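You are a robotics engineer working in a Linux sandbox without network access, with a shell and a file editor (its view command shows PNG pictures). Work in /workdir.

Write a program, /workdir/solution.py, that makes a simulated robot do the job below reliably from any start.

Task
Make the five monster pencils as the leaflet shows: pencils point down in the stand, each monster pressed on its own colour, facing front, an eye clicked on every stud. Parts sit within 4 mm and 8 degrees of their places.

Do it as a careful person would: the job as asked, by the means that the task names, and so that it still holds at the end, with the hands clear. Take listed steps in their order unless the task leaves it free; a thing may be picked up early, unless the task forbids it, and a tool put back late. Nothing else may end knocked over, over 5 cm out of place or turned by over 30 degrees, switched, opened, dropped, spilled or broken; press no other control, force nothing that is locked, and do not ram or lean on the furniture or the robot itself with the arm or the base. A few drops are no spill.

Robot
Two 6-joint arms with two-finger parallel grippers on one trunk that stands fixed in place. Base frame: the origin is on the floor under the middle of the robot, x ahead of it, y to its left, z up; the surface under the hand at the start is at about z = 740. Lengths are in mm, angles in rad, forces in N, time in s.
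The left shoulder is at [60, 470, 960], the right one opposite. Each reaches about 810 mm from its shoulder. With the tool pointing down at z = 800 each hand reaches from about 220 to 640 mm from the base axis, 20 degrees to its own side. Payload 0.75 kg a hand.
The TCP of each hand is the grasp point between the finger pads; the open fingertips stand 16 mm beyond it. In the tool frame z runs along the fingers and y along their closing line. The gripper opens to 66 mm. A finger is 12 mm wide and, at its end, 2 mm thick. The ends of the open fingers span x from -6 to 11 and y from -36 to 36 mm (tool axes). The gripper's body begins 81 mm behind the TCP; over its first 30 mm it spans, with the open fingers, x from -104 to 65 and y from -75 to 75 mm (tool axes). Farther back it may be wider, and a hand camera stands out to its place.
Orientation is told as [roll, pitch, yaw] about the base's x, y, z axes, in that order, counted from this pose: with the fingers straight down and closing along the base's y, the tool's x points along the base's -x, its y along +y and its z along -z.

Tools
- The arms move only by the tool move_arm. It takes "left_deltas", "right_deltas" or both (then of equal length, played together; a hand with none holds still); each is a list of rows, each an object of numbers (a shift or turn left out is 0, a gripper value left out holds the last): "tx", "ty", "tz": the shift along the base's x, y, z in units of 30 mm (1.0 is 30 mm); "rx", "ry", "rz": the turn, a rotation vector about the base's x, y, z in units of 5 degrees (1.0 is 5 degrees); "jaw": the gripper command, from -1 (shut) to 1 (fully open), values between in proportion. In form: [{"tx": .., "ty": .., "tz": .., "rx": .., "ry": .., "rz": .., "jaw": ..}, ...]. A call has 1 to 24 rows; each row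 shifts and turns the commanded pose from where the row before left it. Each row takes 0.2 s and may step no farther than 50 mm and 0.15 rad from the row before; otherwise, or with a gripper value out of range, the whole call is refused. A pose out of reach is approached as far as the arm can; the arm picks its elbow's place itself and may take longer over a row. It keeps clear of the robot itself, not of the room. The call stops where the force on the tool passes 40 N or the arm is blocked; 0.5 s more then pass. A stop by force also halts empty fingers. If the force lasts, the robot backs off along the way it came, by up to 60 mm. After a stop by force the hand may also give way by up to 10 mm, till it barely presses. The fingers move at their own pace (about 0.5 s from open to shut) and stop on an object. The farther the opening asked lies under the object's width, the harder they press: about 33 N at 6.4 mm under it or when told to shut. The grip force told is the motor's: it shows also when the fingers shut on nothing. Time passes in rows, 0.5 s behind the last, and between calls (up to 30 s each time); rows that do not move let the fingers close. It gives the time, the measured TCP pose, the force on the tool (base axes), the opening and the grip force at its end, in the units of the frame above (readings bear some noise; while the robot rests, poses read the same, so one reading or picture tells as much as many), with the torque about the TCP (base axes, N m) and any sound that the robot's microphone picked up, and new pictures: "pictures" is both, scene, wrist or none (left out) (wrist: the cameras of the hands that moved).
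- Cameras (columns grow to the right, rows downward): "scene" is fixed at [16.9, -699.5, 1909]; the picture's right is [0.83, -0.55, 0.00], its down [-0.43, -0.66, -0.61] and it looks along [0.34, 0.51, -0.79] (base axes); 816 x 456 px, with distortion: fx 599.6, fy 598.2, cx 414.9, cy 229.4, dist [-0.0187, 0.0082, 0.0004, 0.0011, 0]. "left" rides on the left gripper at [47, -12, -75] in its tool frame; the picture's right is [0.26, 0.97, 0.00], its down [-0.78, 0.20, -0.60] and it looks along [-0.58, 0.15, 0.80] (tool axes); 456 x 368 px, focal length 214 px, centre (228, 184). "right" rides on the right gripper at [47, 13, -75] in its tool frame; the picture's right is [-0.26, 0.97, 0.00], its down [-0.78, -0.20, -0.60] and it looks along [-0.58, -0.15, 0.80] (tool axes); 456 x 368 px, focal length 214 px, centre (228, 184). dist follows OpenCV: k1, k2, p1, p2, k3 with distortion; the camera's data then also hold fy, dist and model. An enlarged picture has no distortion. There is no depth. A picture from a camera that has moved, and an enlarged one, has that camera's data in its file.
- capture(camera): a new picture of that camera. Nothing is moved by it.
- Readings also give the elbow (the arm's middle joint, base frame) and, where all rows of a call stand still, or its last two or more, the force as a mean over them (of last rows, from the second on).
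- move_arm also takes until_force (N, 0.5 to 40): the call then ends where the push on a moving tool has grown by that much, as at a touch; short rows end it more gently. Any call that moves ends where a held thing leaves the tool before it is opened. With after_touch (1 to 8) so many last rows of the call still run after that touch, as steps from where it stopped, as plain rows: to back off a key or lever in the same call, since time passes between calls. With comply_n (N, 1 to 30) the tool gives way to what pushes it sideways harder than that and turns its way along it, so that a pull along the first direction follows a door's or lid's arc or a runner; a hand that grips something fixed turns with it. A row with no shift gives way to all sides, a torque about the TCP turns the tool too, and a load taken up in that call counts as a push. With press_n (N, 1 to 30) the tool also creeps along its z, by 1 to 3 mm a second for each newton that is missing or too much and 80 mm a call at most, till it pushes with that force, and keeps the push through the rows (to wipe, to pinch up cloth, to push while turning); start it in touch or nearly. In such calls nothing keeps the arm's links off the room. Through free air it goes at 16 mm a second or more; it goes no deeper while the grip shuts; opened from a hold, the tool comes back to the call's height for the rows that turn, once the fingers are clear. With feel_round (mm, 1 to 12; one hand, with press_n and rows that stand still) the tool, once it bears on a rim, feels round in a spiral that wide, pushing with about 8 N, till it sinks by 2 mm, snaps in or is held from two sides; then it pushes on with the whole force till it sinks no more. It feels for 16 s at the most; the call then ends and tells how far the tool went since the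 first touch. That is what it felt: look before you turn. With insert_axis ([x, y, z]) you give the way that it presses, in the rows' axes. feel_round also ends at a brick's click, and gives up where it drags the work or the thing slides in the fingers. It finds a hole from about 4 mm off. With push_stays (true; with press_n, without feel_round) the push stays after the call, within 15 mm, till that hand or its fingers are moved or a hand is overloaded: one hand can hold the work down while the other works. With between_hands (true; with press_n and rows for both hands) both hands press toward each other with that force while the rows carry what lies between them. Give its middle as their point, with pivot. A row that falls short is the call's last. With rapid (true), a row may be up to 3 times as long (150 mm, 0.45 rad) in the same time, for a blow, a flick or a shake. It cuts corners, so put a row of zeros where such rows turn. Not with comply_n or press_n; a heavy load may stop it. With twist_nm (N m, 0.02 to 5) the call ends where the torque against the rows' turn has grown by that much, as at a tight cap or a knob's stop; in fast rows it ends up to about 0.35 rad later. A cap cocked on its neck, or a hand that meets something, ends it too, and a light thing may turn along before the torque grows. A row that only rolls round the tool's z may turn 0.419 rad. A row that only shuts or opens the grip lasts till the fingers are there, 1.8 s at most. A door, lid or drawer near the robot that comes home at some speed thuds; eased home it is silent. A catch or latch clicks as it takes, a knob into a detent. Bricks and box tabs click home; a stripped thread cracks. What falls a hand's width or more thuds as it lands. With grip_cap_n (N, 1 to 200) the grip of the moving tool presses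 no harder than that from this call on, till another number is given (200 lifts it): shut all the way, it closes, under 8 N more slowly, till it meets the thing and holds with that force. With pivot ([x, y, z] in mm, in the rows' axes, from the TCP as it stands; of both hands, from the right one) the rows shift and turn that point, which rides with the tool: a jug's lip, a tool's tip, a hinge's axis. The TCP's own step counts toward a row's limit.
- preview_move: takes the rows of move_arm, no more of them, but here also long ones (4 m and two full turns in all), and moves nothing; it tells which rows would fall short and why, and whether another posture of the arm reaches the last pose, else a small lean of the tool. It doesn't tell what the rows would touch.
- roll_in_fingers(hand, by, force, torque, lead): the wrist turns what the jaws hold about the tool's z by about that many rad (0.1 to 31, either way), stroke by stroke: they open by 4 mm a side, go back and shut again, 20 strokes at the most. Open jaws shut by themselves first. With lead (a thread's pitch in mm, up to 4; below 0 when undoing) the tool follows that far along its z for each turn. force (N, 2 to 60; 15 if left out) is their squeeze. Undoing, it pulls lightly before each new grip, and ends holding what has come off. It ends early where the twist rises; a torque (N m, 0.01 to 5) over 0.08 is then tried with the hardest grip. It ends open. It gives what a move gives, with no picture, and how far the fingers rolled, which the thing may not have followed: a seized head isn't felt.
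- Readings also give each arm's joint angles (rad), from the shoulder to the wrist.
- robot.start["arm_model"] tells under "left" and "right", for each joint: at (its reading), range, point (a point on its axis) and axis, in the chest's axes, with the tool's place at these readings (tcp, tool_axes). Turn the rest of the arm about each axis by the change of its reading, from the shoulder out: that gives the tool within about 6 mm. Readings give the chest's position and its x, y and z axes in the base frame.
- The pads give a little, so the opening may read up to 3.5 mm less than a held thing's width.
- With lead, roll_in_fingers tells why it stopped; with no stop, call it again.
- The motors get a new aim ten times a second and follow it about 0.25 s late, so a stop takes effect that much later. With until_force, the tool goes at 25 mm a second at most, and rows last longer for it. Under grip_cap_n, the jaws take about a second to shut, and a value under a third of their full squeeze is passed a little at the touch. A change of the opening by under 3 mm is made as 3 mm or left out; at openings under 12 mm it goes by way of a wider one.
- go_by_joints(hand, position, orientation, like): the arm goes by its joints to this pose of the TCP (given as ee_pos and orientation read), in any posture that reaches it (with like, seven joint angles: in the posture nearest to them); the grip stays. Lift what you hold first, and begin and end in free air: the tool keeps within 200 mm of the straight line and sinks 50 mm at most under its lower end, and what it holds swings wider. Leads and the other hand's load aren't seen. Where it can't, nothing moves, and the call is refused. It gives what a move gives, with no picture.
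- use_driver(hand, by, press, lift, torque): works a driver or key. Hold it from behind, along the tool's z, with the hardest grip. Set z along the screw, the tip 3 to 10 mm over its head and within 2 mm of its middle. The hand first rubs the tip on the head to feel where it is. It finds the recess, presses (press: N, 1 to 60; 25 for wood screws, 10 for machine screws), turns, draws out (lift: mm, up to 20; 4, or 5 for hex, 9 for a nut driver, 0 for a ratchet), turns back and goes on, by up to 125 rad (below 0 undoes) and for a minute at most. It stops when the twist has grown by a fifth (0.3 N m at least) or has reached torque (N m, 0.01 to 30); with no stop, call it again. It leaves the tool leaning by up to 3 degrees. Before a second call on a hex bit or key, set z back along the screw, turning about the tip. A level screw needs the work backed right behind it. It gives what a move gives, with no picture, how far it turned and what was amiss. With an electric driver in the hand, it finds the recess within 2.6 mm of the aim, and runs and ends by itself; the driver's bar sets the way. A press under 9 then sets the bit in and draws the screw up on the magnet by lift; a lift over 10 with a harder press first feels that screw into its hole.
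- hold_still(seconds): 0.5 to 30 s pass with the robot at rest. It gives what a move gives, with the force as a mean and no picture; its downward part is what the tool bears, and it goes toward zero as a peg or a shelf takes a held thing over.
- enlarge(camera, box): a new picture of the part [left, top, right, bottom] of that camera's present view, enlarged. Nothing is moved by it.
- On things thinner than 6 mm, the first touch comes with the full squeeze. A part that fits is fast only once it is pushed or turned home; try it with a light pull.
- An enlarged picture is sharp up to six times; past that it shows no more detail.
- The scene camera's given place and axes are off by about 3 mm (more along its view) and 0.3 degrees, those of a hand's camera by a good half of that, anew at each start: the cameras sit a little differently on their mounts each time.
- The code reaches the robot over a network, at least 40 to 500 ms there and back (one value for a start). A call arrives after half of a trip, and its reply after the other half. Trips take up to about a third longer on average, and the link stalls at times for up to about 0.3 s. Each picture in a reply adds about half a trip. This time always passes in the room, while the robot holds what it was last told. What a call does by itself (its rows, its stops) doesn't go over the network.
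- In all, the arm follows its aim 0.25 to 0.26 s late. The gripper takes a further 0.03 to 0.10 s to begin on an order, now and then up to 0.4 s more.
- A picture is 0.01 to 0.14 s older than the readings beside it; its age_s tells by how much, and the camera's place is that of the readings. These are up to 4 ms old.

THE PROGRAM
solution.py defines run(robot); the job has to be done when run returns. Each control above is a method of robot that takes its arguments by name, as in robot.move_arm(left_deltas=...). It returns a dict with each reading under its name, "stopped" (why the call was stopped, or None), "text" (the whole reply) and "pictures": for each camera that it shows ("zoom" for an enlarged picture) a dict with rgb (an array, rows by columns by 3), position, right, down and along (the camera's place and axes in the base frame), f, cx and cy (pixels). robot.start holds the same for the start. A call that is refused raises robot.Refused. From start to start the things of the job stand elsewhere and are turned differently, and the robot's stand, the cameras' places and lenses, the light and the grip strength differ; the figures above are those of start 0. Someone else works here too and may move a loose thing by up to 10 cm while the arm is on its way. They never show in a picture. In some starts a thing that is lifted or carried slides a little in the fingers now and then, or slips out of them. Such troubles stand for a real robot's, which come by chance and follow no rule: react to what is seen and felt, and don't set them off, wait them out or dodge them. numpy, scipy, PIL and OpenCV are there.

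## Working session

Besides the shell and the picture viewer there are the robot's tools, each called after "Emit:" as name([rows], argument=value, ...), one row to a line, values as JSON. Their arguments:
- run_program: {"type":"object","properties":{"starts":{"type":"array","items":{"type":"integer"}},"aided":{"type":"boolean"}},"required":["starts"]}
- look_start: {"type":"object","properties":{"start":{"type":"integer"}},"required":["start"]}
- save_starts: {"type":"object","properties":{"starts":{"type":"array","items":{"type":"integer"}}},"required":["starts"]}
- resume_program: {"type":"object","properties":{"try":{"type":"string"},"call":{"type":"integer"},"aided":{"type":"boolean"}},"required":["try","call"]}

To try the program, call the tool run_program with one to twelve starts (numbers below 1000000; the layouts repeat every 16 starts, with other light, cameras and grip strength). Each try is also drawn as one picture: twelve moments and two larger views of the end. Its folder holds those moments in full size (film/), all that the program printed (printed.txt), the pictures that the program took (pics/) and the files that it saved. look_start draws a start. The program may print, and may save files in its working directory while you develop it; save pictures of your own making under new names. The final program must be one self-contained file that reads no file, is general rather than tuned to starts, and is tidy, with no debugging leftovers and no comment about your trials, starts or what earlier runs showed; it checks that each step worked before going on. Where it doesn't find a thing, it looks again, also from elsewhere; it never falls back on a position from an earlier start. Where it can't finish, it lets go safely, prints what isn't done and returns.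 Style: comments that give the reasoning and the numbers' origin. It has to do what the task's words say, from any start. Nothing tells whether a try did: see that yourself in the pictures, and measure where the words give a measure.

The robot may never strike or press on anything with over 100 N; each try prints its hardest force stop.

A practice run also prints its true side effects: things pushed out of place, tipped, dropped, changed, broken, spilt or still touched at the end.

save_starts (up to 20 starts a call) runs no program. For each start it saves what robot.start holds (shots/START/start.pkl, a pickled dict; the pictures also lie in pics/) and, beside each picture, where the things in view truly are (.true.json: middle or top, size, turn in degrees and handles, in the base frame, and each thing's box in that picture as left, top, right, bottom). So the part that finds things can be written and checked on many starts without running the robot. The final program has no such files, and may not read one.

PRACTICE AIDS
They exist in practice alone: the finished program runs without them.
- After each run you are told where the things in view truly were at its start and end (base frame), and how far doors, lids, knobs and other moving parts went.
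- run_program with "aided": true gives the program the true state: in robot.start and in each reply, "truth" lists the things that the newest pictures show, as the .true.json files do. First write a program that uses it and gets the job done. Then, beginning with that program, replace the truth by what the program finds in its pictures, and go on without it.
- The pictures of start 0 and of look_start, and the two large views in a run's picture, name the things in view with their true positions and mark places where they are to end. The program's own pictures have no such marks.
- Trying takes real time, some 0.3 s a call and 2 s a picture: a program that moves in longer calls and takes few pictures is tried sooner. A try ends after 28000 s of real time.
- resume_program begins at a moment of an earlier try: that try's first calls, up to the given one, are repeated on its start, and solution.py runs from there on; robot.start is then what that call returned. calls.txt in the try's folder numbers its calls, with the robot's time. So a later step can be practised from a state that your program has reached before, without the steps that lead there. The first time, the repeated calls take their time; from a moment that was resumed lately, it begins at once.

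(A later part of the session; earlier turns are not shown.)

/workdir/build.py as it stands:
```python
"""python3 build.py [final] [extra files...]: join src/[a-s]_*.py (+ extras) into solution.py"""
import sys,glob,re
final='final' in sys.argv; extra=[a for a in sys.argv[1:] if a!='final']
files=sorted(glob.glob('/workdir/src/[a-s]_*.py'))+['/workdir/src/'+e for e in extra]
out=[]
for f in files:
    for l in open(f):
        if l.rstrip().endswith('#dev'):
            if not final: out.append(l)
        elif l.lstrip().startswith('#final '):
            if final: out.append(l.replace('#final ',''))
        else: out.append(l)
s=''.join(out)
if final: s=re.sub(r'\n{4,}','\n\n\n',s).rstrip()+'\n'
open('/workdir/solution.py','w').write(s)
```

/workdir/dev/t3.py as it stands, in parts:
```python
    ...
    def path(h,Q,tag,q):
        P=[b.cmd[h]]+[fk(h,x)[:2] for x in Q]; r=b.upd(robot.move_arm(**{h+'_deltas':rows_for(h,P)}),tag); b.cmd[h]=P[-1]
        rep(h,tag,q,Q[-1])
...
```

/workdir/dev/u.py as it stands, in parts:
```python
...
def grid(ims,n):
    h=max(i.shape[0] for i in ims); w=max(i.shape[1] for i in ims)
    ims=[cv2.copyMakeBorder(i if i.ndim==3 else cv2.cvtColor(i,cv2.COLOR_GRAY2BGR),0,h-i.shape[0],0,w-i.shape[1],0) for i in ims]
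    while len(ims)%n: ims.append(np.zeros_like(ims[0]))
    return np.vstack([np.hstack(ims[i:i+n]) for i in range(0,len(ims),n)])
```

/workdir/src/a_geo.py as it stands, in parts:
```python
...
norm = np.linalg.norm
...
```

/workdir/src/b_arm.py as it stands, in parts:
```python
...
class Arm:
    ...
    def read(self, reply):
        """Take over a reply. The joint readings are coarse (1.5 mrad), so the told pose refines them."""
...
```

```bash
cd /workdir && cat src/b_arm.py && cat src/t_cal.py && cat dev/fake.py
```

```text
# ---------------------------------------------------------------- the arms

# Link lengths and joint ranges are those of robot.start["arm_model"], less its idle third joint.
# The wrist's pitch is kept above 0.25: at zero two axes line up and rows stall.
UPPER_ARM = np.array([59.55, 0., 300.])
FOREARM, HAND = 300., 199.7
LOWEST = np.array([-3.0, -1.75, 0.3, -2.98, 0.25, -2.98])
HIGHEST = np.array([3.0, 1.17, 2.95, 2.98, 2.1, 2.98])
# Measured on the joints: how far an aim has to reverse before the joint follows (friction),
# how far a joint hangs under its aim, and how far it gives for each N mm of load.
PLAY = np.array([5, 34, 12, 7, 7, 7]) * 1e-3
SAG = np.array([0, 16, 5, 0, 2, 0]) * 1e-3
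GIVE = np.array([4, 5, 1.5, 17, 3.5, 40]) * 1e-6
OPEN = 66.
PARKED = np.array([0.25, -0.5, 2.1, 0., 1.3, 0.2])      # drawn back, high over its own side


def hand_balls(side, gap):
    """Balls (x, y, z, radius in tool axes) that fill the hand at an opening.

    A finger is a wedge, 17 wide and 2.5 thick at its end and 58 by 20 at its root. Behind the
    fingers come their rail, the motor, the camera on one side and its counterweight on the other.
    """
    balls = []
    for z, across, finger in itertools.product((16, 12, 7, 0, -9, -21, -36, -54), (-1, 0, 1), (-1, 1)):
        back = 17 - z
        radius = 1.25 + 0.128 * back
        balls.append((2.5 - 0.035 * back + across * (8.5 + 0.3 * back - radius),
                      finger * (gap / 2 + 1.25 + 0.238 * back), z, radius))
    balls += [(x, y, -84, 13) for x in (-6, 18) for y in np.linspace(-63, 63, 8)]
    balls += [(-3, 0, z, 40) for z in (-125, -160, -200)]
    balls += [(53, 15 * side, -81, 17), (38, 12 * side, -95, 16), (-82, 0, -105, 30), (-50, 0, -120, 22)]
    return np.array(balls, float)


class Arm:
    """One arm: its kinematics, what it must keep clear of, and its moves.

    `q` are the true joint angles (the readings plus the calibrated offsets). The tool
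    move_arm takes shifts of a commanded pose; `aim` is that pose, kept as joint readings.
    """

    def __init__(self, rig, name):
        self.rig, self.name = rig, name
        self.side = 1 if name == 'right' else -1
        self.shoulder = np.array([60., -470. * self.side, 960.])
        self.offset = np.zeros(6)
        self.slack = np.zeros(6)        # which end of its play each joint lies at
        self.load = np.zeros((0, 4))    # balls round the held thing, in tool axes
        self.reading = None
        start = rig.robot.start
        self.read(start)
        self.aim = self.reading.copy()
        p, R = self.pose()
        camera = (start.get('pictures') or {}).get(name) or rig.robot.capture(camera=name)['pictures'][name]  #dev
        #final camera = start['pictures'][name]
        axes = Rotation.from_matrix(np.stack([camera[k] for k in ('right', 'down', 'along')], 1)).as_matrix()
        self.mount = R.T @ (camera['position'] - p), R.T @ axes
        self.lens = camera['f'], np.array([camera['cx'], camera['cy']]), np.array(camera['rgb'].shape[1::-1])

    # -- kinematics

    def chain(self, q):
        """Elbow, wrist, TCP and tool axes for one set of joint angles or an array of them."""
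        waist = turn(2, self.side * q[..., 0])
        elbow = self.shoulder + waist @ turn(1, q[..., 1]) @ UPPER_ARM
        forearm = waist @ turn(1, q[..., 1] + q[..., 2])
        wrist = elbow + FOREARM * forearm[..., 2]
        R = forearm @ turn(2, self.side * q[..., 3]) @ turn(1, q[..., 4]) @ turn(2, self.side * q[..., 5])
        return elbow, wrist, wrist + HAND * R[..., 2], R

    def joints(self, p, R):
        """Joint angles for tool poses, elbow up and wrist pitched forward; NaN out of reach."""
        w = p - HAND * R[..., 2] - self.shoulder
        upper, crank = norm(UPPER_ARM), np.arctan2(UPPER_ARM[0], UPPER_ARM[2])
        bend = np.arccos(np.clip(((w * w).sum(-1) - upper ** 2 - FOREARM ** 2) / (2 * upper * FOREARM), -1, 1))
        lean = (np.arctan2(norm(w[..., :2], axis=-1), w[..., 2])
                - np.arctan2(FOREARM * np.sin(bend), upper + FOREARM * np.cos(bend)))
        M = np.swapaxes(turn(2, heading(w)) @ turn(1, lean + bend), -1, -2) @ R
        q = np.stack([self.side * heading(w), lean - crank, bend + crank,
                      self.side * np.arctan2(M[..., 1, 2], M[..., 0, 2]), np.arccos(np.clip(M[..., 2, 2], -1, 1)),
                      self.side * np.arctan2(M[..., 2, 1], -M[..., 2, 0])], -1)
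        return np.where(((q > LOWEST) & (q < HIGHEST)).all(-1, keepdims=True), q, np.nan)

    def jacobian(self, q, point=np.zeros(3)):
        """Shift of a point of the tool (three rows) and its turn (three more) for each joint."""
        _, _, p, R = self.chain(np.r_[[q], q + 1e-5 * np.eye(6)])
        p = p + R @ point
        return np.c_[p[1:] - p[0], turn_between(R[0], R[1:])].T / 1e-5

    @property
    def q(self):
        return self.reading + self.offset

    def pose(self):
        return self.chain(self.q)[2:]

    def where(self, point):
        p, R = self.pose()
        return p + R @ point

    def local(self, point):
        p, R = self.pose()
        return R.T @ (point - p)

    def read(self, reply):
        """Take over a reply. The joint readings are coarse (1.5 mrad), so the told pose refines them."""
        q = np.delete(reply[self.name + '_joint angles'], 2)
        _, _, p, R = self.chain(q)
        told = Rotation.from_euler('xyz', reply[self.name + '_orientation']).as_matrix() @ DOWNWARD
        weight = 1 / np.repeat([0.12, 1e-3, 6e-4], [3, 3, 6])
        miss = np.r_[reply[self.name + '_ee_pos'] - p, turn_between(R, told), np.zeros(6)]
        q = q + np.linalg.lstsq(np.r_[self.jacobian(q), np.eye(6)] * weight[:, None], miss * weight, rcond=None)[0]
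        if self.reading is not None:    # a joint that creeps toward its aim uses up its slack
            self.slack = np.clip(self.slack - (q - self.reading), -PLAY / 2, PLAY / 2)
        self.reading = q
        self.gap = reply[self.name + '_finger_gap']
        self.force = np.array(reply.get(self.name + '_mean force', reply[self.name + '_force']))

    # -- keeping clear

    def solids(self, q=None):
        """This arm as an obstacle for the other one."""
        elbow, wrist, p, R = self.chain(self.q if q is None else q)
        half = self.gap / 2
        return ([rod(self.shoulder, elbow, 55), rod(elbow, wrist, 48), rod(wrist, p - 125 * R[:, 2], 42),
                 solid(p + R @ [6, 0, -84], (24, 75, 12), 0, R),
                 solid(p + R @ [0, 0, -50], (24, half + 22, 22), 3, R),
                 solid(p + R @ [2, 0, -18], (15, half + 12, 12), 2, R),
                 solid(p + R @ [2, 0, 5], (9, half + 5, 11), 1, R)]
                + [solid(p + R @ b[:3], radius=b[3]) for b in np.r_[hand_balls(self.side, 0)[-4:], self.load]])

    def clearance(self, q, solids, gap=None, load=None):
        """Least distance of hand, forearm and load from the solids; -inf for a pose out of reach."""
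        q = np.atleast_2d(q)
        clear = np.full(len(q), -np.inf)
        reached = ~np.isnan(q[:, 0])
        elbow, wrist, p, R = self.chain(q[reached])
        balls = np.r_[hand_balls(self.side, self.gap if gap is None else gap), self.load if load is None else load]
        forearm = elbow[:, None] + np.linspace(0, 0.85, 6)[:, None] * (wrist - elbow)[:, None]
        points = np.concatenate([p[:, None] + balls[:, :3] @ np.swapaxes(R, 1, 2), forearm], 1)
        clear[reached] = (distance(points, solids) - np.r_[balls[:, 3], np.full(6, 45)]).min(1)
        return clear

    def obstacles(self, without=()):
        return self.rig.world.solids(without) + self.rig.other(self).solids()

    def between(self, q0, q1, step):
        """Joint angles from q0 (left out) to q1, so close that no part of the hand moves over `step`."""
        lever = np.array([650, 650, 480, 220, 220, 130])
        n = int(norm((q1 - q0) * lever) / step) + 1
        return q0 + (q1 - q0) * np.arange(1, n + 1)[:, None] / n

    def route(self, goal, solids):
        """Corners of a clear way in joint space: straight, or by random poses above the two ends."""
        ends = np.array([self.q, goal])
        at_ends = self.clearance(ends, solids)
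        tcp = self.chain(ends)[2]

        def clear(q0, q1):
            # 22 mm covers the arm's lag and sag; next to an end the room there has to do
            way = self.between(q0, q1, 14)
            from_ends = norm(self.chain(way)[2][:, None] - tcp, axis=2)
            wanted = np.minimum((at_ends - 2 + 0.1 * from_ends).min(1), 22)
            return (self.clearance(way, solids) > wanted).all()

        if clear(*ends):
            return [goal]
        rng = np.random.default_rng(self.rig.calls)
        trees = [[[ends[0]]], [[ends[1]]]]
        for attempt in range(600):
            k = attempt % 2
            branch = trees[k][rng.integers(len(trees[k]))] if attempt > 30 else trees[k][0]
            _, _, p, R = self.chain(branch[-1])
            via = self.joints(p + rng.uniform([-120, -50, -10], [10, 50, 140]), rotation(rng.normal(0, 0.12, 3)) @ R)
            if np.isnan(via[0]) or attempt % 5 == 4:
                via = branch[-1] + rng.uniform(0.1, 0.7, 6) * (PARKED - branch[-1])
            if not clear(branch[-1], via):
                continue
            trees[k].append(branch + [via])
            for far in trees[1 - k][:1] + trees[1 - k][1:][-3:]:
                if clear(via, far[-1]):
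                    corners = trees[k][-1] + far[::-1]
                    return (corners[::-1] if k else corners)[1:]
        raise Trouble('no clear way for the %s arm' % self.name)

    # -- moving

    def send(self, aims, hold=0, jaw=None, **options):
        """Play joint aims as rows, then `hold` still rows. Gives the last reply."""
        _, _, p, R = self.chain(np.array([self.aim, *aims]))
        rows = []
        if len(aims):
            steps = np.c_[np.diff(p, axis=0) / 30, np.degrees(turn_between(R[:-1], R[1:])) / 5]
            rows = [dict(zip(('tx', 'ty', 'tz', 'rx', 'ry', 'rz'), step)) for step in steps.tolist()]
        rows += [{'tx': 0.} for _ in range(hold)]
        if jaw is not None:
            rows[0]['jaw'] = float(np.clip(2 * jaw / OPEN - 1, -1, 1))
        for first in range(0, len(rows), 24):
            reply = self.rig.call('move_arm', **{self.name + '_deltas': rows[first:first + 24]}, **options)
            if reply['stopped']:        # the robot then takes the measured pose as the commanded one
                self.aim, self.slack = self.reading.copy(), np.zeros(6)
                raise Trouble('the %s arm was stopped: %s' % (self.name, reply['stopped']))
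        if len(aims):
            self.aim = aims[-1].copy()
        return reply

    def follow(self, way, step, anew=False, **options):
        """Go through true joint angles. Each aim leads its joint by half the play, so none lags.

        A short move keeps the sag that the arm has now; a long one (`anew`) starts from the usual.
        """
        hang = -SAG if anew else self.aim - self.reading - self.slack
        slack, last, aims = self.slack, self.q, [self.aim]
        for q, size in zip(way, np.broadcast_to(step, len(way))):
            slack, last = np.clip(slack + 6 * (q - last), -PLAY / 2, PLAY / 2), q
            aims += list(self.between(aims[-1], q - self.offset + hang + slack, min(size, 28)))
        reply = self.send(aims[1:], **options)
        self.slack = slack
        return reply

    def travel(self, goal, without=(), **options):
        """Go to joint angles by a clear way, slowly where things are near."""
        solids = self.obstacles(without)
        corners = [self.q] + self.route(goal, solids)
        way = np.concatenate([self.between(a, b, 24) for a, b in zip(corners, corners[1:])])
        room = self.clearance(way, solids)
        log('  travel', self.name, self.chain(goal)[2], len(corners) - 2, 'room', room.min())  #dev
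        return self.follow(way, np.clip(0.6 * room, 8, 28), anew=True, **options)

    def straight(self, p, R):
        """Joint angles along a straight line of the tool, about every 5 mm."""
        p0, R0 = self.pose()
        swing = turn_between(R0, R)
        share = np.linspace(0, 1, int(max(norm(p - p0) / 5, norm(swing) / 0.03)) + 2)[1:, None]
        return self.joints(p0 + share * (p - p0), rotation(share * swing) @ R0)

    def slide(self, p, R=None, step=10, **options):
        """Move the tool straight to a pose, `step` mm a row."""
        way = self.straight(p, self.pose()[1] if R is None else R)
        if np.isnan(way).any() or np.abs(np.diff(np.r_[[self.q], way], axis=0)).max() > 0.4:
            raise Trouble('the %s arm cannot go straight there' % self.name)
        stride = max(1, int(step / 8))
        return self.follow(way[::-stride][::-1], 1.6 * step, **options)

    def settle(self, point, target, R, within=(0.4, 0.4, 1.2, 0.02, 0.02, 0.03), tries=10):
        """Bring a point of the tool to a target by the readings. Gives the miss that is left.

        A joint that has to reverse first crosses its play, which is uncertain; so each try
        uses the set of joints that promises the least miss, that uncertainty counted in.
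        """
        within = np.array(within)
        for attempt in range(tries + 1):
            miss = np.r_[target - self.where(point), turn_between(self.pose()[1], R)]
            if (np.abs(miss) < within).all() or attempt == tries:
                log('   settle', self.name, attempt, miss[:3], np.degrees(miss[3:]))  #dev
                return miss[:3]
            J, wanted = self.jacobian(self.q, point) / within[:, None], miss / within
            used = np.array(list(itertools.product((0., 1.), repeat=6))[1:])
            Js = J * used[:, None]
            moves = np.linalg.solve(np.swapaxes(Js, 1, 2) @ Js + 100 * np.eye(6), (wanted @ Js)[..., None])[..., 0]
            cross = (np.sign(moves) * PLAY / 2 - self.slack) * used
            doubt = norm(J, axis=0) * (0.12 * np.abs(cross) + 0.15 * np.abs(moves))
            best = np.argmin(((moves @ J.T - wanted) ** 2 + doubt ** 2).sum(1))
            change, before, slack = moves[best] + 0.7 * cross[best], self.reading, self.slack
            self.send(self.between(self.aim, self.aim + change, 20), hold=1)
            went = self.reading - before
            self.slack = np.where((np.abs(went) > 2e-3) & (went * change > 0), np.sign(change) * PLAY / 2,
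                                  np.clip(slack + change - went, -PLAY / 2, PLAY / 2))

    def fingers(self, gap, **options):
        return self.send([], hold=4, jaw=gap, **options)

    def park(self):
        if norm(self.q - PARKED) > 0.2:
            self.travel(PARKED)

    # -- its camera

    def view(self, picture):
        p, R = self.pose()
        return View(picture, p + R @ self.mount[0], R @ self.mount[1])

    def look(self):
        """The whole picture, taken at rest."""
        return self.rig.kept(self.view(self.send([], hold=1, pictures='wrist')['pictures'][self.name]))  #dev
        #final return self.view(self.send([], hold=1, pictures='wrist')['pictures'][self.name])

    def zoom(self, point, half):
        """An enlarged picture of all within `half` mm of a point."""
        p, R = self.pose()
        f, middle, size = self.lens
        seen = (point - p - R @ self.mount[0]) @ R @ self.mount[1]
        at = f * seen[:2] / max(seen[2], 1) + middle
        if (at < 0).any() or (at > size).any():
            raise Trouble('the %s camera does not face the thing' % self.name)
        # off the axis the picture is stretched; six times enlarged is as sharp as it gets
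        scale = np.clip(2 * f * half * norm(seen) / seen[2] ** 2 / size[1], 1 / 6, 1)
        corner = np.clip(at - size * scale / 2, 0, size * (1 - scale))
        box = np.r_[corner, corner + size * scale].round().astype(int).tolist()
        return self.rig.kept(self.view(self.rig.call('enlarge', camera=self.name, box=box)['pictures']['zoom']))  #dev
        #final return self.view(self.rig.call('enlarge', camera=self.name, box=box)['pictures']['zoom'])


class View:
    """A picture with the calibrated place and axes (right, down, along) of its camera."""

    def __init__(self, picture, place, axes):
        self.rgb, self.place, self.axes = picture['rgb'], place, axes
        self.f, self.middle = picture['f'], np.array([picture['cx'], picture['cy']])

    def project(self, points):
        seen = (points - self.place) @ self.axes
        return self.f * seen[..., :2] / np.maximum(seen[..., 2:], 1e-3) + self.middle

    def rays(self, pixels):
        flat = (np.asarray(pixels) - self.middle) / self.f
        return unit(np.concatenate([flat, np.ones_like(flat[..., :1])], -1) @ self.axes.T)

    def sample(self, points, image=None):
        """The picture (or one made from it) at a 2D array of points; zero outside it."""
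        at = np.clip(self.project(points) - 0.5, -9, 9999).astype(np.float32)
        return cv2.remap(self.rgb if image is None else image, at[..., 0], at[..., 1], cv2.INTER_LINEAR)


class Rig:
    """The robot's two arms and the world that they work in."""

    def __init__(self, robot, world):
        self.robot, self.world, self.calls = robot, world, 0
        self.truth, self.nviews, self.tag = robot.start.get('truth'), 0, ''  #dev
        self.arms = Arm(self, 'left'), Arm(self, 'right')

    def other(self, arm):
        return self.arms[arm is self.arms[0]]

    def call(self, name, **arguments):
        reply = getattr(self.robot, name)(**arguments)
        self.calls += 1
        self.truth = reply.get('truth', self.truth)  #dev
        for line in reply['text'].split('\n'):  #dev
            if not line.startswith(('time', 'left', 'right', 'chest', 'taken', 'stops so')) and 'times; it' not in line: log('    >>', self.calls, line)  #dev
        if 'left_joint angles' in reply:
            for arm in self.arms:
                arm.read(reply)
        return reply

    def kept(self, view):  #dev
        self.nviews += 1; view.n = self.nviews; view.truth = self.truth; view.tag = self.tag  #dev
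        with open('views.pkl', 'ab') as f: pickle.dump({**view.__dict__, 'call': self.calls}, f)  #dev
        return view  #dev


class World:
    def solids(self, without=()):
        return [solid([600, 0, 330], (400, 1500, 500)), solid([-285, 0, 333], (500, 1500, 500))]

SURVEY = [(330, -290, 940, 0, 0, 0), (400, -330, 930, 40, 5, 0), (330, -80, 950, 0, 5, 0), (440, -130, 960, 40, -12, 0),
          (330, -300, 1050, 35, 30, 0), (500, -300, 940, 55, 50, 0), (500, -80, 1000, 5, 45, 0), (420, 30, 920, -10, 60, 0),
          (370, -170, 910, 10, 65, 0), (450, -150, 1000, 20, 45, 70), (470, -170, 990, 20, 45, -70), (520, 70, 960, 35, 55, 0)]
def run(robot):
    rig = Rig(robot, World()); D = []
    for arm in rig.arms: arm.park()
    for arm in rig.arms:
        for x, y, z, az, tilt, roll in SURVEY:
            q = arm.joints(np.array([x, y * arm.side + 50, z]), tool(az * arm.side, tilt, roll * arm.side))
            arm.travel(q, hold=1); v = arm.look(); D.append((arm.name, arm.reading.copy(), v.rgb, arm.mount, arm.lens, rig.truth))
            log(arm.name, (arm.q - q) * 1e3, arm.pose()[0] - arm.chain(q)[2])
        arm.park()
    pickle.dump(D, open('D.pkl', 'wb'))
"""A kinematic stand-in for the robot, to catch errors offline."""
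import os,sys,pickle; os.environ['LOGF']='/tmp/o.txt'; os.chdir('/tmp'); exec(open('/workdir/solution.py').read())
class Fake:
    class Refused(Exception): pass
    def __init__(s,n=0): s.start=pickle.load(open(f'/workdir/shots/{n}/start.pkl','rb')); s.rig=None; s.rows=0
    def move_arm(s,**k):
        r=dict(s.start); r['text']='time'; r['stopped']=None
        for a in s.rig.arms:
            if not hasattr(a,'cmd'): a.cmd=list(a.chain(a.aim)[2:]); a.g=66
            for row in k.get(a.name+'_deltas',[]):
                d=np.array([row.get(x,0) for x in('tx','ty','tz')])*30; w=np.radians(np.array([row.get(x,0) for x in('rx','ry','rz')])*5); s.rows+=1
                assert norm(d)<50 and norm(w)<.15,(d,w)
                a.cmd=[a.cmd[0]+d,rotation(w)@a.cmd[1]]
                if 'jaw' in row: a.g=(row['jaw']+1)*33
            q=a.joints(*a.cmd); assert not np.isnan(q[0]),a.cmd
            r[a.name+'_joint angles']=np.insert(q,2,0); r[a.name+'_ee_pos']=a.cmd[0]; r[a.name+'_orientation']=Rotation.from_matrix(a.cmd[1]@DOWNWARD.T).as_euler('xyz'); r[a.name+'_finger_gap']=a.g
        return r
_i=Rig.__init__
def _init(self,robot,world): _i(self,robot,world); robot.rig=self
Rig.__init__=_init
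if __name__=='__main__':
    for n in (0,8,15): f=Fake(n); t=time.time(); run(f); print(n,f.rows,f.rig.calls,time.time()-t)
```

```bash
cd /workdir && python3 - <<'E'
s=open('src/b_arm.py').read()
s=s.replace("""        n = int(norm((q1 - q0) * lever) / step) + 1
""","""        n = int(max(norm((q1 - q0) * lever) / step, np.abs(q1 - q0).sum() / 0.145)) + 1   # a row turns 0.15 at most
""")
open('src/b_arm.py','w').write(s)
E
python3 build.py t_cal.py && python3 dev/fake.py; tail -30 /tmp/o.txt
```

```text
left [ 2.5  1.   1.   3.5 -5.5  3.5] [ 0.1 -1.6 -0.6]
  travel left [400. 380. 930.] 0 room 81.82
left [ -2.5   1.  -11.    3.5  -5.5  -3.5] [ 4.6 -0.8  2.9]
  travel left [330. 130. 950.] 0 room 85.59
left [  2.5   1.  -11.   -3.5   1.5   3.5] [ 1.4 -2.5  2.9]
  travel left [440. 180. 960.] 0 room 105.1
left [ -2.5   1.  -11.    3.5   1.5  -3.5] [ 1.9 -0.8  2.4]
  travel left [ 330.  350. 1050.] 0 room 119.2
left [ -2.5 -33.    1.    3.5  -5.5  -3.5] [-2.1  1.   9.9]
  travel left [500. 350. 940.] 0 room 90.76
left [ -2.5   1.  -11.    3.5  -5.5  -3.5] [4.7 1.7 3.4]
  travel left [ 500.  130. 1000.] 0 room 63.79
left [  2.5   1.  -11.   -3.5   1.5   3.5] [ 1.1 -2.5  4. ]
  travel left [420.  20. 920.] 0 room 67.6
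left [  2.5   1.  -11.   -3.5   1.5   3.5] [ 0.1 -3.   3.5]
  travel left [370. 220. 910.] 0 room 49.2
left [ -2.5 -33.    1.   -3.5  -5.5   3.5] [ 0.8 -1.2 11.5]
  travel left [ 450.  200. 1000.] 0 room 62.56
left [ -2.5 -33.  -11.    3.5  -5.5  -3.5] [ 1.5 -0.8 20.6]
  travel left [470. 220. 990.] 0 room 122.0
left [-2.5  1.   1.   3.5 -5.5 -3.5] [ 0.6  0.2 -0.4]
  travel left [520. -20. 960.] 0 room 111.35
left [  2.5   1.  -11.   -3.5  -5.5   3.5] [ 0.3 -3.6  5. ]
  travel left [ 308.1  406.6 1049.2] 0 room 122.14
  travel right [ 330. -240.  940.] 0 room 92.62
right [  2.5   1.  -11.    3.5  -5.5   3.5] [2.5 4.1 2.7]
  travel right [ 400. -280.  930.] 0 room 81.82
right [ -2.5   1.  -11.    3.5  -5.5  -3.5] [4.2 1.9 3. ]
  travel right [330. -30. 950.] 0 room 86.04
right [  2.5   1.  -11.   -3.5   1.5   3.5] [0.6 2.3 2.9]Traceback (most recent call last):
  File "/workdir/dev/fake.py", line 22, in <module>
    for n in (0,8,15): f=Fake(n); t=time.time(); run(f); print(n,f.rows,f.rig.calls,time.time()-t)
                                                 ~~~^^^
  File "<string>", line 456, in run
  File "<string>", line 316, in travel
  File "<string>", line 258, in route
  File "<string>", line 253, in clear
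  File "<string>", line 242, in between
ValueError: cannot convert float NaN to integer
```

View /workdir/start0/pics/000_scene.png

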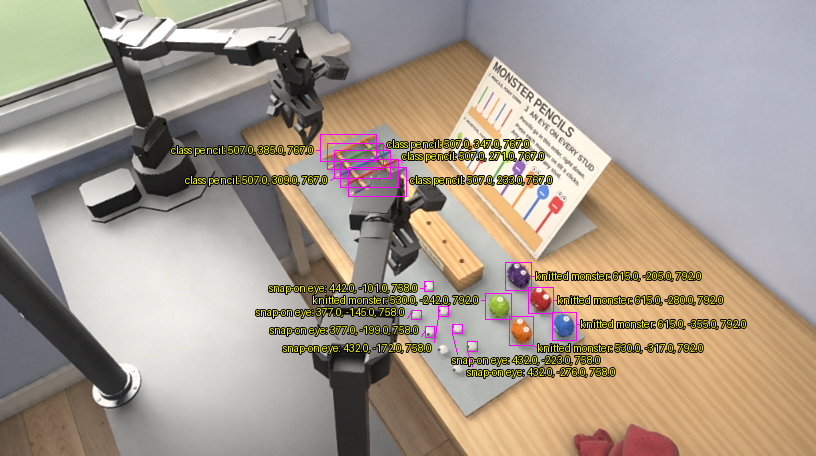

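```bash
cd /workdir && sed -i 's/y \* arm.side + 50, z/y * arm.side + 40 * (1 - arm.side), z/' src/t_cal.py && python3 build.py t_cal.py && python3 dev/fake.py; cat dev/sfm.py; cat dev/show.py; cat dev/u.py
```

```text
0 830 72 0.3750884532928467
8 833 72 0.36138319969177246
15 840 72 0.35855746269226074
import sys; sys.path.insert(0,'/workdir/dev')
from u import *; from kin0 import *
from scipy.optimize import least_squares
from scipy.sparse import lil_matrix
import itertools
run=sys.argv[1]
L=pickle.load(open(f'/workdir/runs/{run}/log.pkl','rb'))
V=[]
for tag,r,c in L:
    for h,p in (r.get('pictures') or {}).items():
        V.append(dict(h=h,p=p,r=r))
sift=cv2.SIFT_create(contrastThreshold=0.02)
for v in V:
    p=v['p']; g=cv2.cvtColor(p['rgb'],cv2.COLOR_RGB2GRAY); G=cv2.resize(g,None,fx=2,fy=2,interpolation=cv2.INTER_CUBIC)
    m=(cv2.erode(cv2.medianBlur(G,9),np.ones((7,7)))>60).astype(np.uint8)
    k,d=sift.detectAndCompute(G,m); d=np.sqrt(d/d.sum(1,keepdims=True))
    uv=np.array([(np.array(x.pt)+.5-0.25)/2 for x in k])   # pixel centre at +.5
    if 'dist' in p:
        K=np.array([[p['f'],0,p['cx']],[0,p['fy'],p['cy']],[0,0,1]]); n=cv2.undistortPoints(uv[:,None],K,p['dist'])[:,0]
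    else: n=(uv-[p['cx'],p['cy']])/p['f']
    v.update(n=n,d=d.astype(np.float32),R=Rot.from_matrix(np.stack([p['right'],p['down'],p['along']],1)).as_matrix(),c=p['position'])
par={}
def find(a):
    while par.setdefault(a,a)!=a: a=par[a]
    return a
bf=cv2.BFMatcher()
for i,j in itertools.combinations(range(len(V)),2):
    a,b=V[i],V[j]; M=[m for m,n in bf.knnMatch(a['d'],b['d'],k=2) if m.distance<.78*n.distance]
    if len(M)<10: continue
    I=np.array([m.queryIdx for m in M]);J=np.array([m.trainIdx for m in M])
    ra=np.c_[a['n'][I],np.ones(len(I))]@a['R'].T; rb=np.c_[b['n'][J],np.ones(len(I))]@b['R'].T
    t=b['c']-a['c']; nn=np.cross(t,ra); e=np.abs((nn*rb).sum(1))/np.linalg.norm(nn,axis=1)/np.linalg.norm(rb,axis=1)
    ok=e<.15; I,J=I[ok],J[ok]
    if len(I)<10: continue
    E,inl=cv2.findEssentialMat(a['n'][I],b['n'][J],np.eye(3),cv2.RANSAC,.999,.8/214)
    if inl is None or inl.sum()<12: continue
    for x,y in zip(I[inl[:,0]>0],J[inl[:,0]>0]): par[find((i,int(x)))]=find((j,int(y)))
T={}
for k in list(par): T.setdefault(find(k),[]).append(k)
T=[t for t in T.values() if len(t)>=4 and len(set(i for i,_ in t))==len(t)]
pickle.dump((V,T),open(f'/tmp/{run}_tr.pkl','wb'))
print(len(T),np.bincount([i for t in T for i,_ in t],minlength=len(V)))
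import sys,glob; sys.path.insert(0,'/workdir/dev')
from u import *
d=sys.argv[1]; n=int(sys.argv[2]); sc=float(sys.argv[3]); f=[x for p in sys.argv[4:] for x in sorted(glob.glob(f'/workdir/runs/{d}/{p}'))]
ims=[]
for x in f:
    im=cv2.resize(cv2.imread(x),None,fx=sc,fy=sc,interpolation=cv2.INTER_AREA); cv2.putText(im,x.split('/')[-1][:-4],(3,14),0,.5,(0,255,255),1); ims.append(im)
cv2.imwrite('/tmp/a.png',grid(ims,n))
import numpy as np, cv2, json, pickle
def cam(path):
    d=json.load(open(path)); 
    return {k:(np.array(v) if isinstance(v,list) else v) for k,v in d.items()}
def ray(c,uv):
    u,v=uv
    if 'dist' in c:
        K=np.array([[c['f'],0,c['cx']],[0,c.get('fy',c['f']),c['cy']],[0,0,1]])
        x,y=cv2.undistortPoints(np.array([[[u,v]]],float),K,np.array(c['dist'],float))[0,0]
    else: x,y=(u-c['cx'])/c['f'],(v-c['cy'])/c['f']
    d=c['along']+x*c['right']+y*c['down']; return d/np.linalg.norm(d)
def onz(c,uv,z):
    d=ray(c,uv); return c['position']+d*(z-c['position'][2])/d[2]
def proj(c,P):
    P=np.atleast_2d(P)-c['position']; z=P@c['along']; x=P@c['right']/z; y=P@c['down']/z
    if 'dist' in c:
        k1,k2,p1,p2,k3=c['dist']; r2=x*x+y*y; g=1+k1*r2+k2*r2*r2+k3*r2**3
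        x,y=x*g+2*p1*x*y+p2*(r2+2*x*x), y*g+p1*(r2+2*y*y)+2*p2*x*y
    return np.stack([c['cx']+c['f']*x,c['cy']+c.get('fy',c['f'])*y],1)
def grid(ims,n):
    h=max(i.shape[0] for i in ims); w=max(i.shape[1] for i in ims)
    ims=[cv2.copyMakeBorder(i if i.ndim==3 else cv2.cvtColor(i,cv2.COLOR_GRAY2BGR),0,h-i.shape[0],0,w-i.shape[1],0) for i in ims]
    while len(ims)%n: ims.append(np.zeros_like(ims[0]))
    return np.vstack([np.hstack(ims[i:i+n]) for i in range(0,len(ims),n)])
```

Emit:
run_program(starts=[0,4,6,8], aided=true)

```text
start 0: the program ran to its end; ended at 246 s after 71 calls; force stops 0; side effects: none; picture: runs/020_start0/film.png
truly, at the start (base frame, mm): class pencil middle [507.0, 347.0, 767.0], turned -90.0 degrees; class pencil middle [507.0, 233.0, 767.0], turned -90.0 degrees; class pencil middle [507.0, 385.0, 767.0], turned -90.0 degrees; class pencil middle [507.0, 309.0, 767.0], turned -90.0 degrees; class pencil middle [507.0, 271.0, 767.0], turned -90.0 degrees; knitted monster middle [530.0, -242.0, 792.0], turned -81.0 degrees; snap-on eye middle [442.0, -101.0, 758.0], turned -98.0 degrees; knitted monster middle [615.0, -205.0, 792.0], turned -90.0 degrees; snap-on eye middle [432.0, -172.0, 758.0], turned -107.0 degrees; snap-on eye middle [432.0, -223.0, 758.0], turned -126.0 degrees; knitted monster middle [530.0, -317.0, 792.0], turned -93.0 degrees; snap-on eye middle [432.0, -276.0, 758.0], turned -97.0 degrees; snap-on eye middle [377.0, -145.0, 758.0], turned -126.0 degrees; knitted monster middle [615.0, -355.0, 792.0], turned -104.0 degrees; snap-on eye middle [377.0, -199.0, 758.0], turned -50.0 degrees; knitted monster middle [615.0, -280.0, 792.0], turned -85.0 degrees
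truly, at the end (base frame, mm): class pencil middle [507.0, 347.0, 767.0], turned -90.0 degrees; class pencil middle [507.0, 233.0, 767.0], turned -90.0 degrees; class pencil middle [507.0, 385.0, 767.0], turned -90.0 degrees; class pencil middle [507.0, 309.0, 767.0], turned -90.0 degrees; class pencil middle [507.0, 271.0, 767.0], turned -90.0 degrees; knitted monster middle [530.0, -242.0, 792.0], turned -81.0 degrees; snap-on eye middle [442.0, -101.0, 758.0], turned -98.0 degrees; knitted monster middle [615.0, -205.0, 792.0], turned -90.0 degrees; snap-on eye middle [432.0, -172.0, 758.0], turned -107.0 degrees; snap-on eye middle [432.0, -223.0, 758.0], turned -126.0 degrees; knitted monster middle [530.0, -317.0, 792.0], turned -93.0 degrees; snap-on eye middle [432.0, -276.0, 758.0], turned -97.0 degrees; snap-on eye middle [377.0, -145.0, 758.0], turned -126.0 degrees; knitted monster middle [615.0, -355.0, 792.0], turned -104.0 degrees; snap-on eye middle [377.0, -199.0, 758.0], turned -50.0 degrees; knitted monster middle [615.0, -280.0, 792.0], turned -85.0 degrees

start 4: the program ran to its end; ended at 227 s after 72 calls; force stops 0; side effects: none; picture: runs/020_start4/film.png
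truly, at the start (base frame, mm): class pencil middle [407.0, 497.0, 767.0], turned -90.0 degrees; class pencil middle [407.0, 383.0, 767.0], turned -90.0 degrees; class pencil middle [407.0, 535.0, 767.0], turned -90.0 degrees; class pencil middle [407.0, 459.0, 767.0], turned -90.0 degrees; class pencil middle [407.0, 421.0, 767.0], turned -90.0 degrees; knitted monster middle [430.0, -92.0, 792.0], turned -81.0 degrees; snap-on eye middle [332.0, 30.0, 758.0], turned -65.0 degrees; knitted monster middle [515.0, -55.0, 792.0], turned -90.0 degrees; snap-on eye middle [332.0, -22.0, 758.0], turned -107.0 degrees; snap-on eye middle [336.0, -62.0, 758.0], turned -25.0 degrees; knitted monster middle [430.0, -167.0, 792.0], turned -93.0 degrees; snap-on eye middle [348.0, -141.0, 758.0], turned 70.0 degrees; snap-on eye middle [277.0, 5.0, 758.0], turned -126.0 degrees; knitted monster middle [515.0, -205.0, 792.0], turned -104.0 degrees; snap-on eye middle [277.0, -49.0, 758.0], turned -50.0 degrees; knitted monster middle [515.0, -130.0, 792.0], turned -85.0 degrees
truly, at the end (base frame, mm): class pencil middle [407.0, 497.0, 767.0], turned -90.0 degrees; class pencil middle [407.0, 383.0, 767.0], turned -90.0 degrees; class pencil middle [407.0, 535.0, 767.0], turned -90.0 degrees; class pencil middle [407.0, 459.0, 767.0], turned -90.0 degrees; class pencil middle [407.0, 421.0, 767.0], turned -90.0 degrees; knitted monster middle [430.0, -92.0, 792.0], turned -81.0 degrees; snap-on eye middle [332.0, 30.0, 758.0], turned -65.0 degrees; knitted monster middle [515.0, -55.0, 792.0], turned -90.0 degrees; snap-on eye middle [332.0, -22.0, 758.0], turned -107.0 degrees; snap-on eye middle [336.0, -62.0, 758.0], turned -25.0 degrees; knitted monster middle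 [430.0, -167.0, 792.0], turned -93.0 degrees; snap-on eye middle [348.0, -141.0, 758.0], turned 70.0 degrees; snap-on eye middle [277.0, 5.0, 758.0], turned -126.0 degrees; knitted monster middle [515.0, -205.0, 792.0], turned -104.0 degrees; snap-on eye middle [277.0, -49.0, 758.0], turned -50.0 degrees; knitted monster middle [515.0, -130.0, 792.0], turned -85.0 degrees

start 6: the program ran to its end; ended at 209 s after 71 calls; force stops 0; side effects: none; picture: runs/020_start6/film.png
truly, at the start (base frame, mm): class pencil middle [457.0, 447.0, 767.0], turned -90.0 degrees; class pencil middle [457.0, 333.0, 767.0], turned -90.0 degrees; class pencil middle [457.0, 485.0, 767.0], turned -90.0 degrees; class pencil middle [457.0, 409.0, 767.0], turned -90.0 degrees; class pencil middle [457.0, 371.0, 767.0], turned -90.0 degrees; knitted monster middle [480.0, -142.0, 792.0], turned -81.0 degrees; snap-on eye middle [382.0, -20.0, 758.0], turned -65.0 degrees; knitted monster middle [565.0, -105.0, 792.0], turned -90.0 degrees; snap-on eye middle [371.0, -70.0, 758.0], turned 173.0 degrees; snap-on eye middle [382.0, -123.0, 758.0], turned -126.0 degrees; knitted monster middle [480.0, -217.0, 792.0], turned -93.0 degrees; snap-on eye middle [382.0, -176.0, 758.0], turned -97.0 degrees; snap-on eye middle [327.0, -45.0, 758.0], turned -126.0 degrees; knitted monster middle [565.0, -255.0, 792.0], turned -104.0 degrees; snap-on eye middle [327.0, -99.0, 758.0], turned -50.0 degrees; knitted monster middle [565.0, -180.0, 792.0], turned -85.0 degrees
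truly, at the end (base frame, mm): class pencil middle [457.0, 447.0, 767.0], turned -90.0 degrees; class pencil middle [457.0, 333.0, 767.0], turned -90.0 degrees; class pencil middle [457.0, 485.0, 767.0], turned -90.0 degrees; class pencil middle [457.0, 409.0, 767.0], turned -90.0 degrees; class pencil middle [457.0, 371.0, 767.0], turned -90.0 degrees; knitted monster middle [480.0, -142.0, 792.0], turned -81.0 degrees; snap-on eye middle [382.0, -20.0, 758.0], turned -65.0 degrees; knitted monster middle [565.0, -105.0, 792.0], turned -90.0 degrees; snap-on eye middle [371.0, -70.0, 758.0], turned 173.0 degrees; snap-on eye middle [382.0, -123.0, 758.0], turned -126.0 degrees; knitted monster middle [480.0, -217.0, 792.0], turned -93.0 degrees; snap-on eye middle [382.0, -176.0, 758.0], turned -97.0 degrees; snap-on eye middle [327.0, -45.0, 758.0], turned -126.0 degrees; knitted monster middle [565.0, -255.0, 792.0], turned -104.0 degrees; snap-on eye middle [327.0, -99.0, 758.0], turned -50.0 degrees; knitted monster middle [565.0, -180.0, 792.0], turned -85.0 degrees

start 8: the program ran to its end; ended at 233 s after 71 calls; force stops 0; side effects: none; picture: runs/020_start8/film.png
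truly, at the start (base frame, mm): class pencil middle [507.0, 347.0, 767.0], turned -90.0 degrees; class pencil middle [507.0, 233.0, 767.0], turned -90.0 degrees; class pencil middle [507.0, 385.0, 767.0], turned -90.0 degrees; class pencil middle [507.0, 309.0, 767.0], turned -90.0 degrees; class pencil middle [507.0, 271.0, 767.0], turned -90.0 degrees; knitted monster middle [530.0, -242.0, 792.0], turned -81.0 degrees; snap-on eye middle [443.0, -112.0, 758.0], turned -16.0 degrees; knitted monster middle [615.0, -205.0, 792.0], turned -90.0 degrees; snap-on eye middle [432.0, -172.0, 758.0], turned -107.0 degrees; snap-on eye middle [445.0, -237.0, 758.0], turned -149.0 degrees; knitted monster middle [530.0, -317.0, 792.0], turned -93.0 degrees; snap-on eye middle [432.0, -276.0, 758.0], turned -97.0 degrees; snap-on eye middle [377.0, -145.0, 758.0], turned -126.0 degrees; snap-on eye middle [377.0, -199.0, 758.0], turned -50.0 degrees; knitted monster middle [615.0, -280.0, 792.0], turned -85.0 degrees; snap-on eye middle [377.0, -250.0, 758.0], turned -111.0 degrees
truly, at the end (base frame, mm): class pencil middle [507.0, 347.0, 767.0], turned -90.0 degrees; class pencil middle [507.0, 233.0, 767.0], turned -90.0 degrees; class pencil middle [507.0, 309.0, 767.0], turned -90.0 degrees; class pencil middle [507.0, 271.0, 767.0], turned -90.0 degrees; knitted monster middle [530.0, -242.0, 792.0], turned -81.0 degrees; snap-on eye middle [443.0, -112.0, 758.0], turned -16.0 degrees; knitted monster middle [615.0, -205.0, 792.0], turned -90.0 degrees; snap-on eye middle [432.0, -172.0, 758.0], turned -107.0 degrees; snap-on eye middle [445.0, -237.0, 758.0], turned -149.0 degrees; knitted monster middle [530.0, -317.0, 792.0], turned -93.0 degrees; snap-on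 eye middle [432.0, -276.0, 758.0], turned -97.0 degrees; snap-on eye middle [377.0, -145.0, 758.0], turned -126.0 degrees; knitted monster middle [615.0, -355.0, 792.0], turned -104.0 degrees; snap-on eye middle [377.0, -199.0, 758.0], turned -50.0 degrees; knitted monster middle [615.0, -280.0, 792.0], turned -85.0 degrees; snap-on eye middle [377.0, -250.0, 758.0], turned -111.0 degrees
```

```bash
cd /workdir && cat > dev/sv.py <<'E'
import sys,pickle; sys.path.insert(0,'/workdir/dev')
from u import *
def load(run):
    L=[]
    with open(f'/workdir/runs/{run}/views.pkl','rb') as f:
        while 1:
            try: L.append(pickle.load(f))
            except EOFError: break
    return L
if __name__=='__main__':
    L=load(sys.argv[1]); n=int(sys.argv[2]); sc=float(sys.argv[3]); idx=eval('np.r_['+sys.argv[4]+']') if len(sys.argv)>4 else [v['n'] for v in L]
    ims=[]
    for v in L:
        if v['n'] in idx:
            im=cv2.resize(np.ascontiguousarray(v['rgb'][::-1,::-1,::-1]),None,fx=sc,fy=sc,interpolation=cv2.INTER_AREA); cv2.putText(im,f"{v['n']} c{v['call']} {v['tag']}",(3,14),0,.45,(0,255,255),1); ims.append(im)
    cv2.imwrite('/tmp/a.png',grid(ims,n))
E
python3 dev/sv.py 020_start0 6 .6; head -30 runs/020_start0/o.txt
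```

```text
  travel left [ 308.1  406.6 1049.2] 0 room 175.04
  travel right [ 308.1 -406.6 1049.2] 0 room 139.05
  travel left [330. 370. 940.] 0 room 92.62
left [ -7.4 -20.9   0.3   7.    6.3 -12.9] [-0.6  1.1  5.9]
  travel left [400. 410. 930.] 0 room 81.82
left [-14.1 -10.4  -8.2  21.   19.4 -24.2] [-0.5  1.2  5.8]
  travel left [330. 160. 950.] 0 room 87.78
left [  2.7 -19.4   8.8  -2.2  -7.1  -0.4] [-1.2  0.3  5.4]
  travel left [440. 210. 960.] 0 room 107.82
left [-7.5 -6.8 -0.1 17.1  4.2 -9.2] [-0.7  0.5  3.3]
  travel left [ 330.  380. 1050.] 0 room 119.44
left [-22.5 -12.5 -18.8  30.4  24.7 -26.8] [-0.8  0.7 10.1]
  travel left [500. 380. 940.] 0 room 90.76
left [-10.9   1.2 -15.9 -15.   29.    9.6] [0.4 2.1 4.1]
  travel left [ 500.  160. 1000.] 0 room 60.6
left [ -3.7 -13.1   9.7   6.5 -15.6 -13.9] [-0.7  0.4  3.6]
  travel left [420.  50. 920.] 0 room 67.6
left [  0.6 -15.5  24.  -14.4 -17.7   8.8] [-1.   0.6  1.9]
  travel left [370. 250. 910.] 0 room 49.2
left [ -9.8 -29.3   9.4 -25.2 -13.9   5.2] [-0.   0.2  7.3]
  travel left [ 450.  230. 1000.] 0 room 58.33
left [  5.2 -12.3  -1.  -29.2   7.5  25.2] [-0.2  0.7  6.3]
  travel left [470. 250. 990.] 0 room 122.03
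left [-11.3  -8.1  -7.5  88.6  21.  -88.1] [-2.   1.6  2.1]
  travel left [520.  10. 960.] 0 room 111.35
left [ -4.6  -5.6   6.1  27.9 -13.  -31.8] [-0.2  0.4  1.6]
  travel left [ 308.1  406.6 1049.2] 0 room 118.68
  travel right [ 330. -290.  940.] 0 room 92.62
right [ -2.  -25.9  -0.7   3.1   3.1  -5.1] [ 0.  -0.1  8.6]
  travel right [ 400. -330.  930.] 0 room 81.82
```

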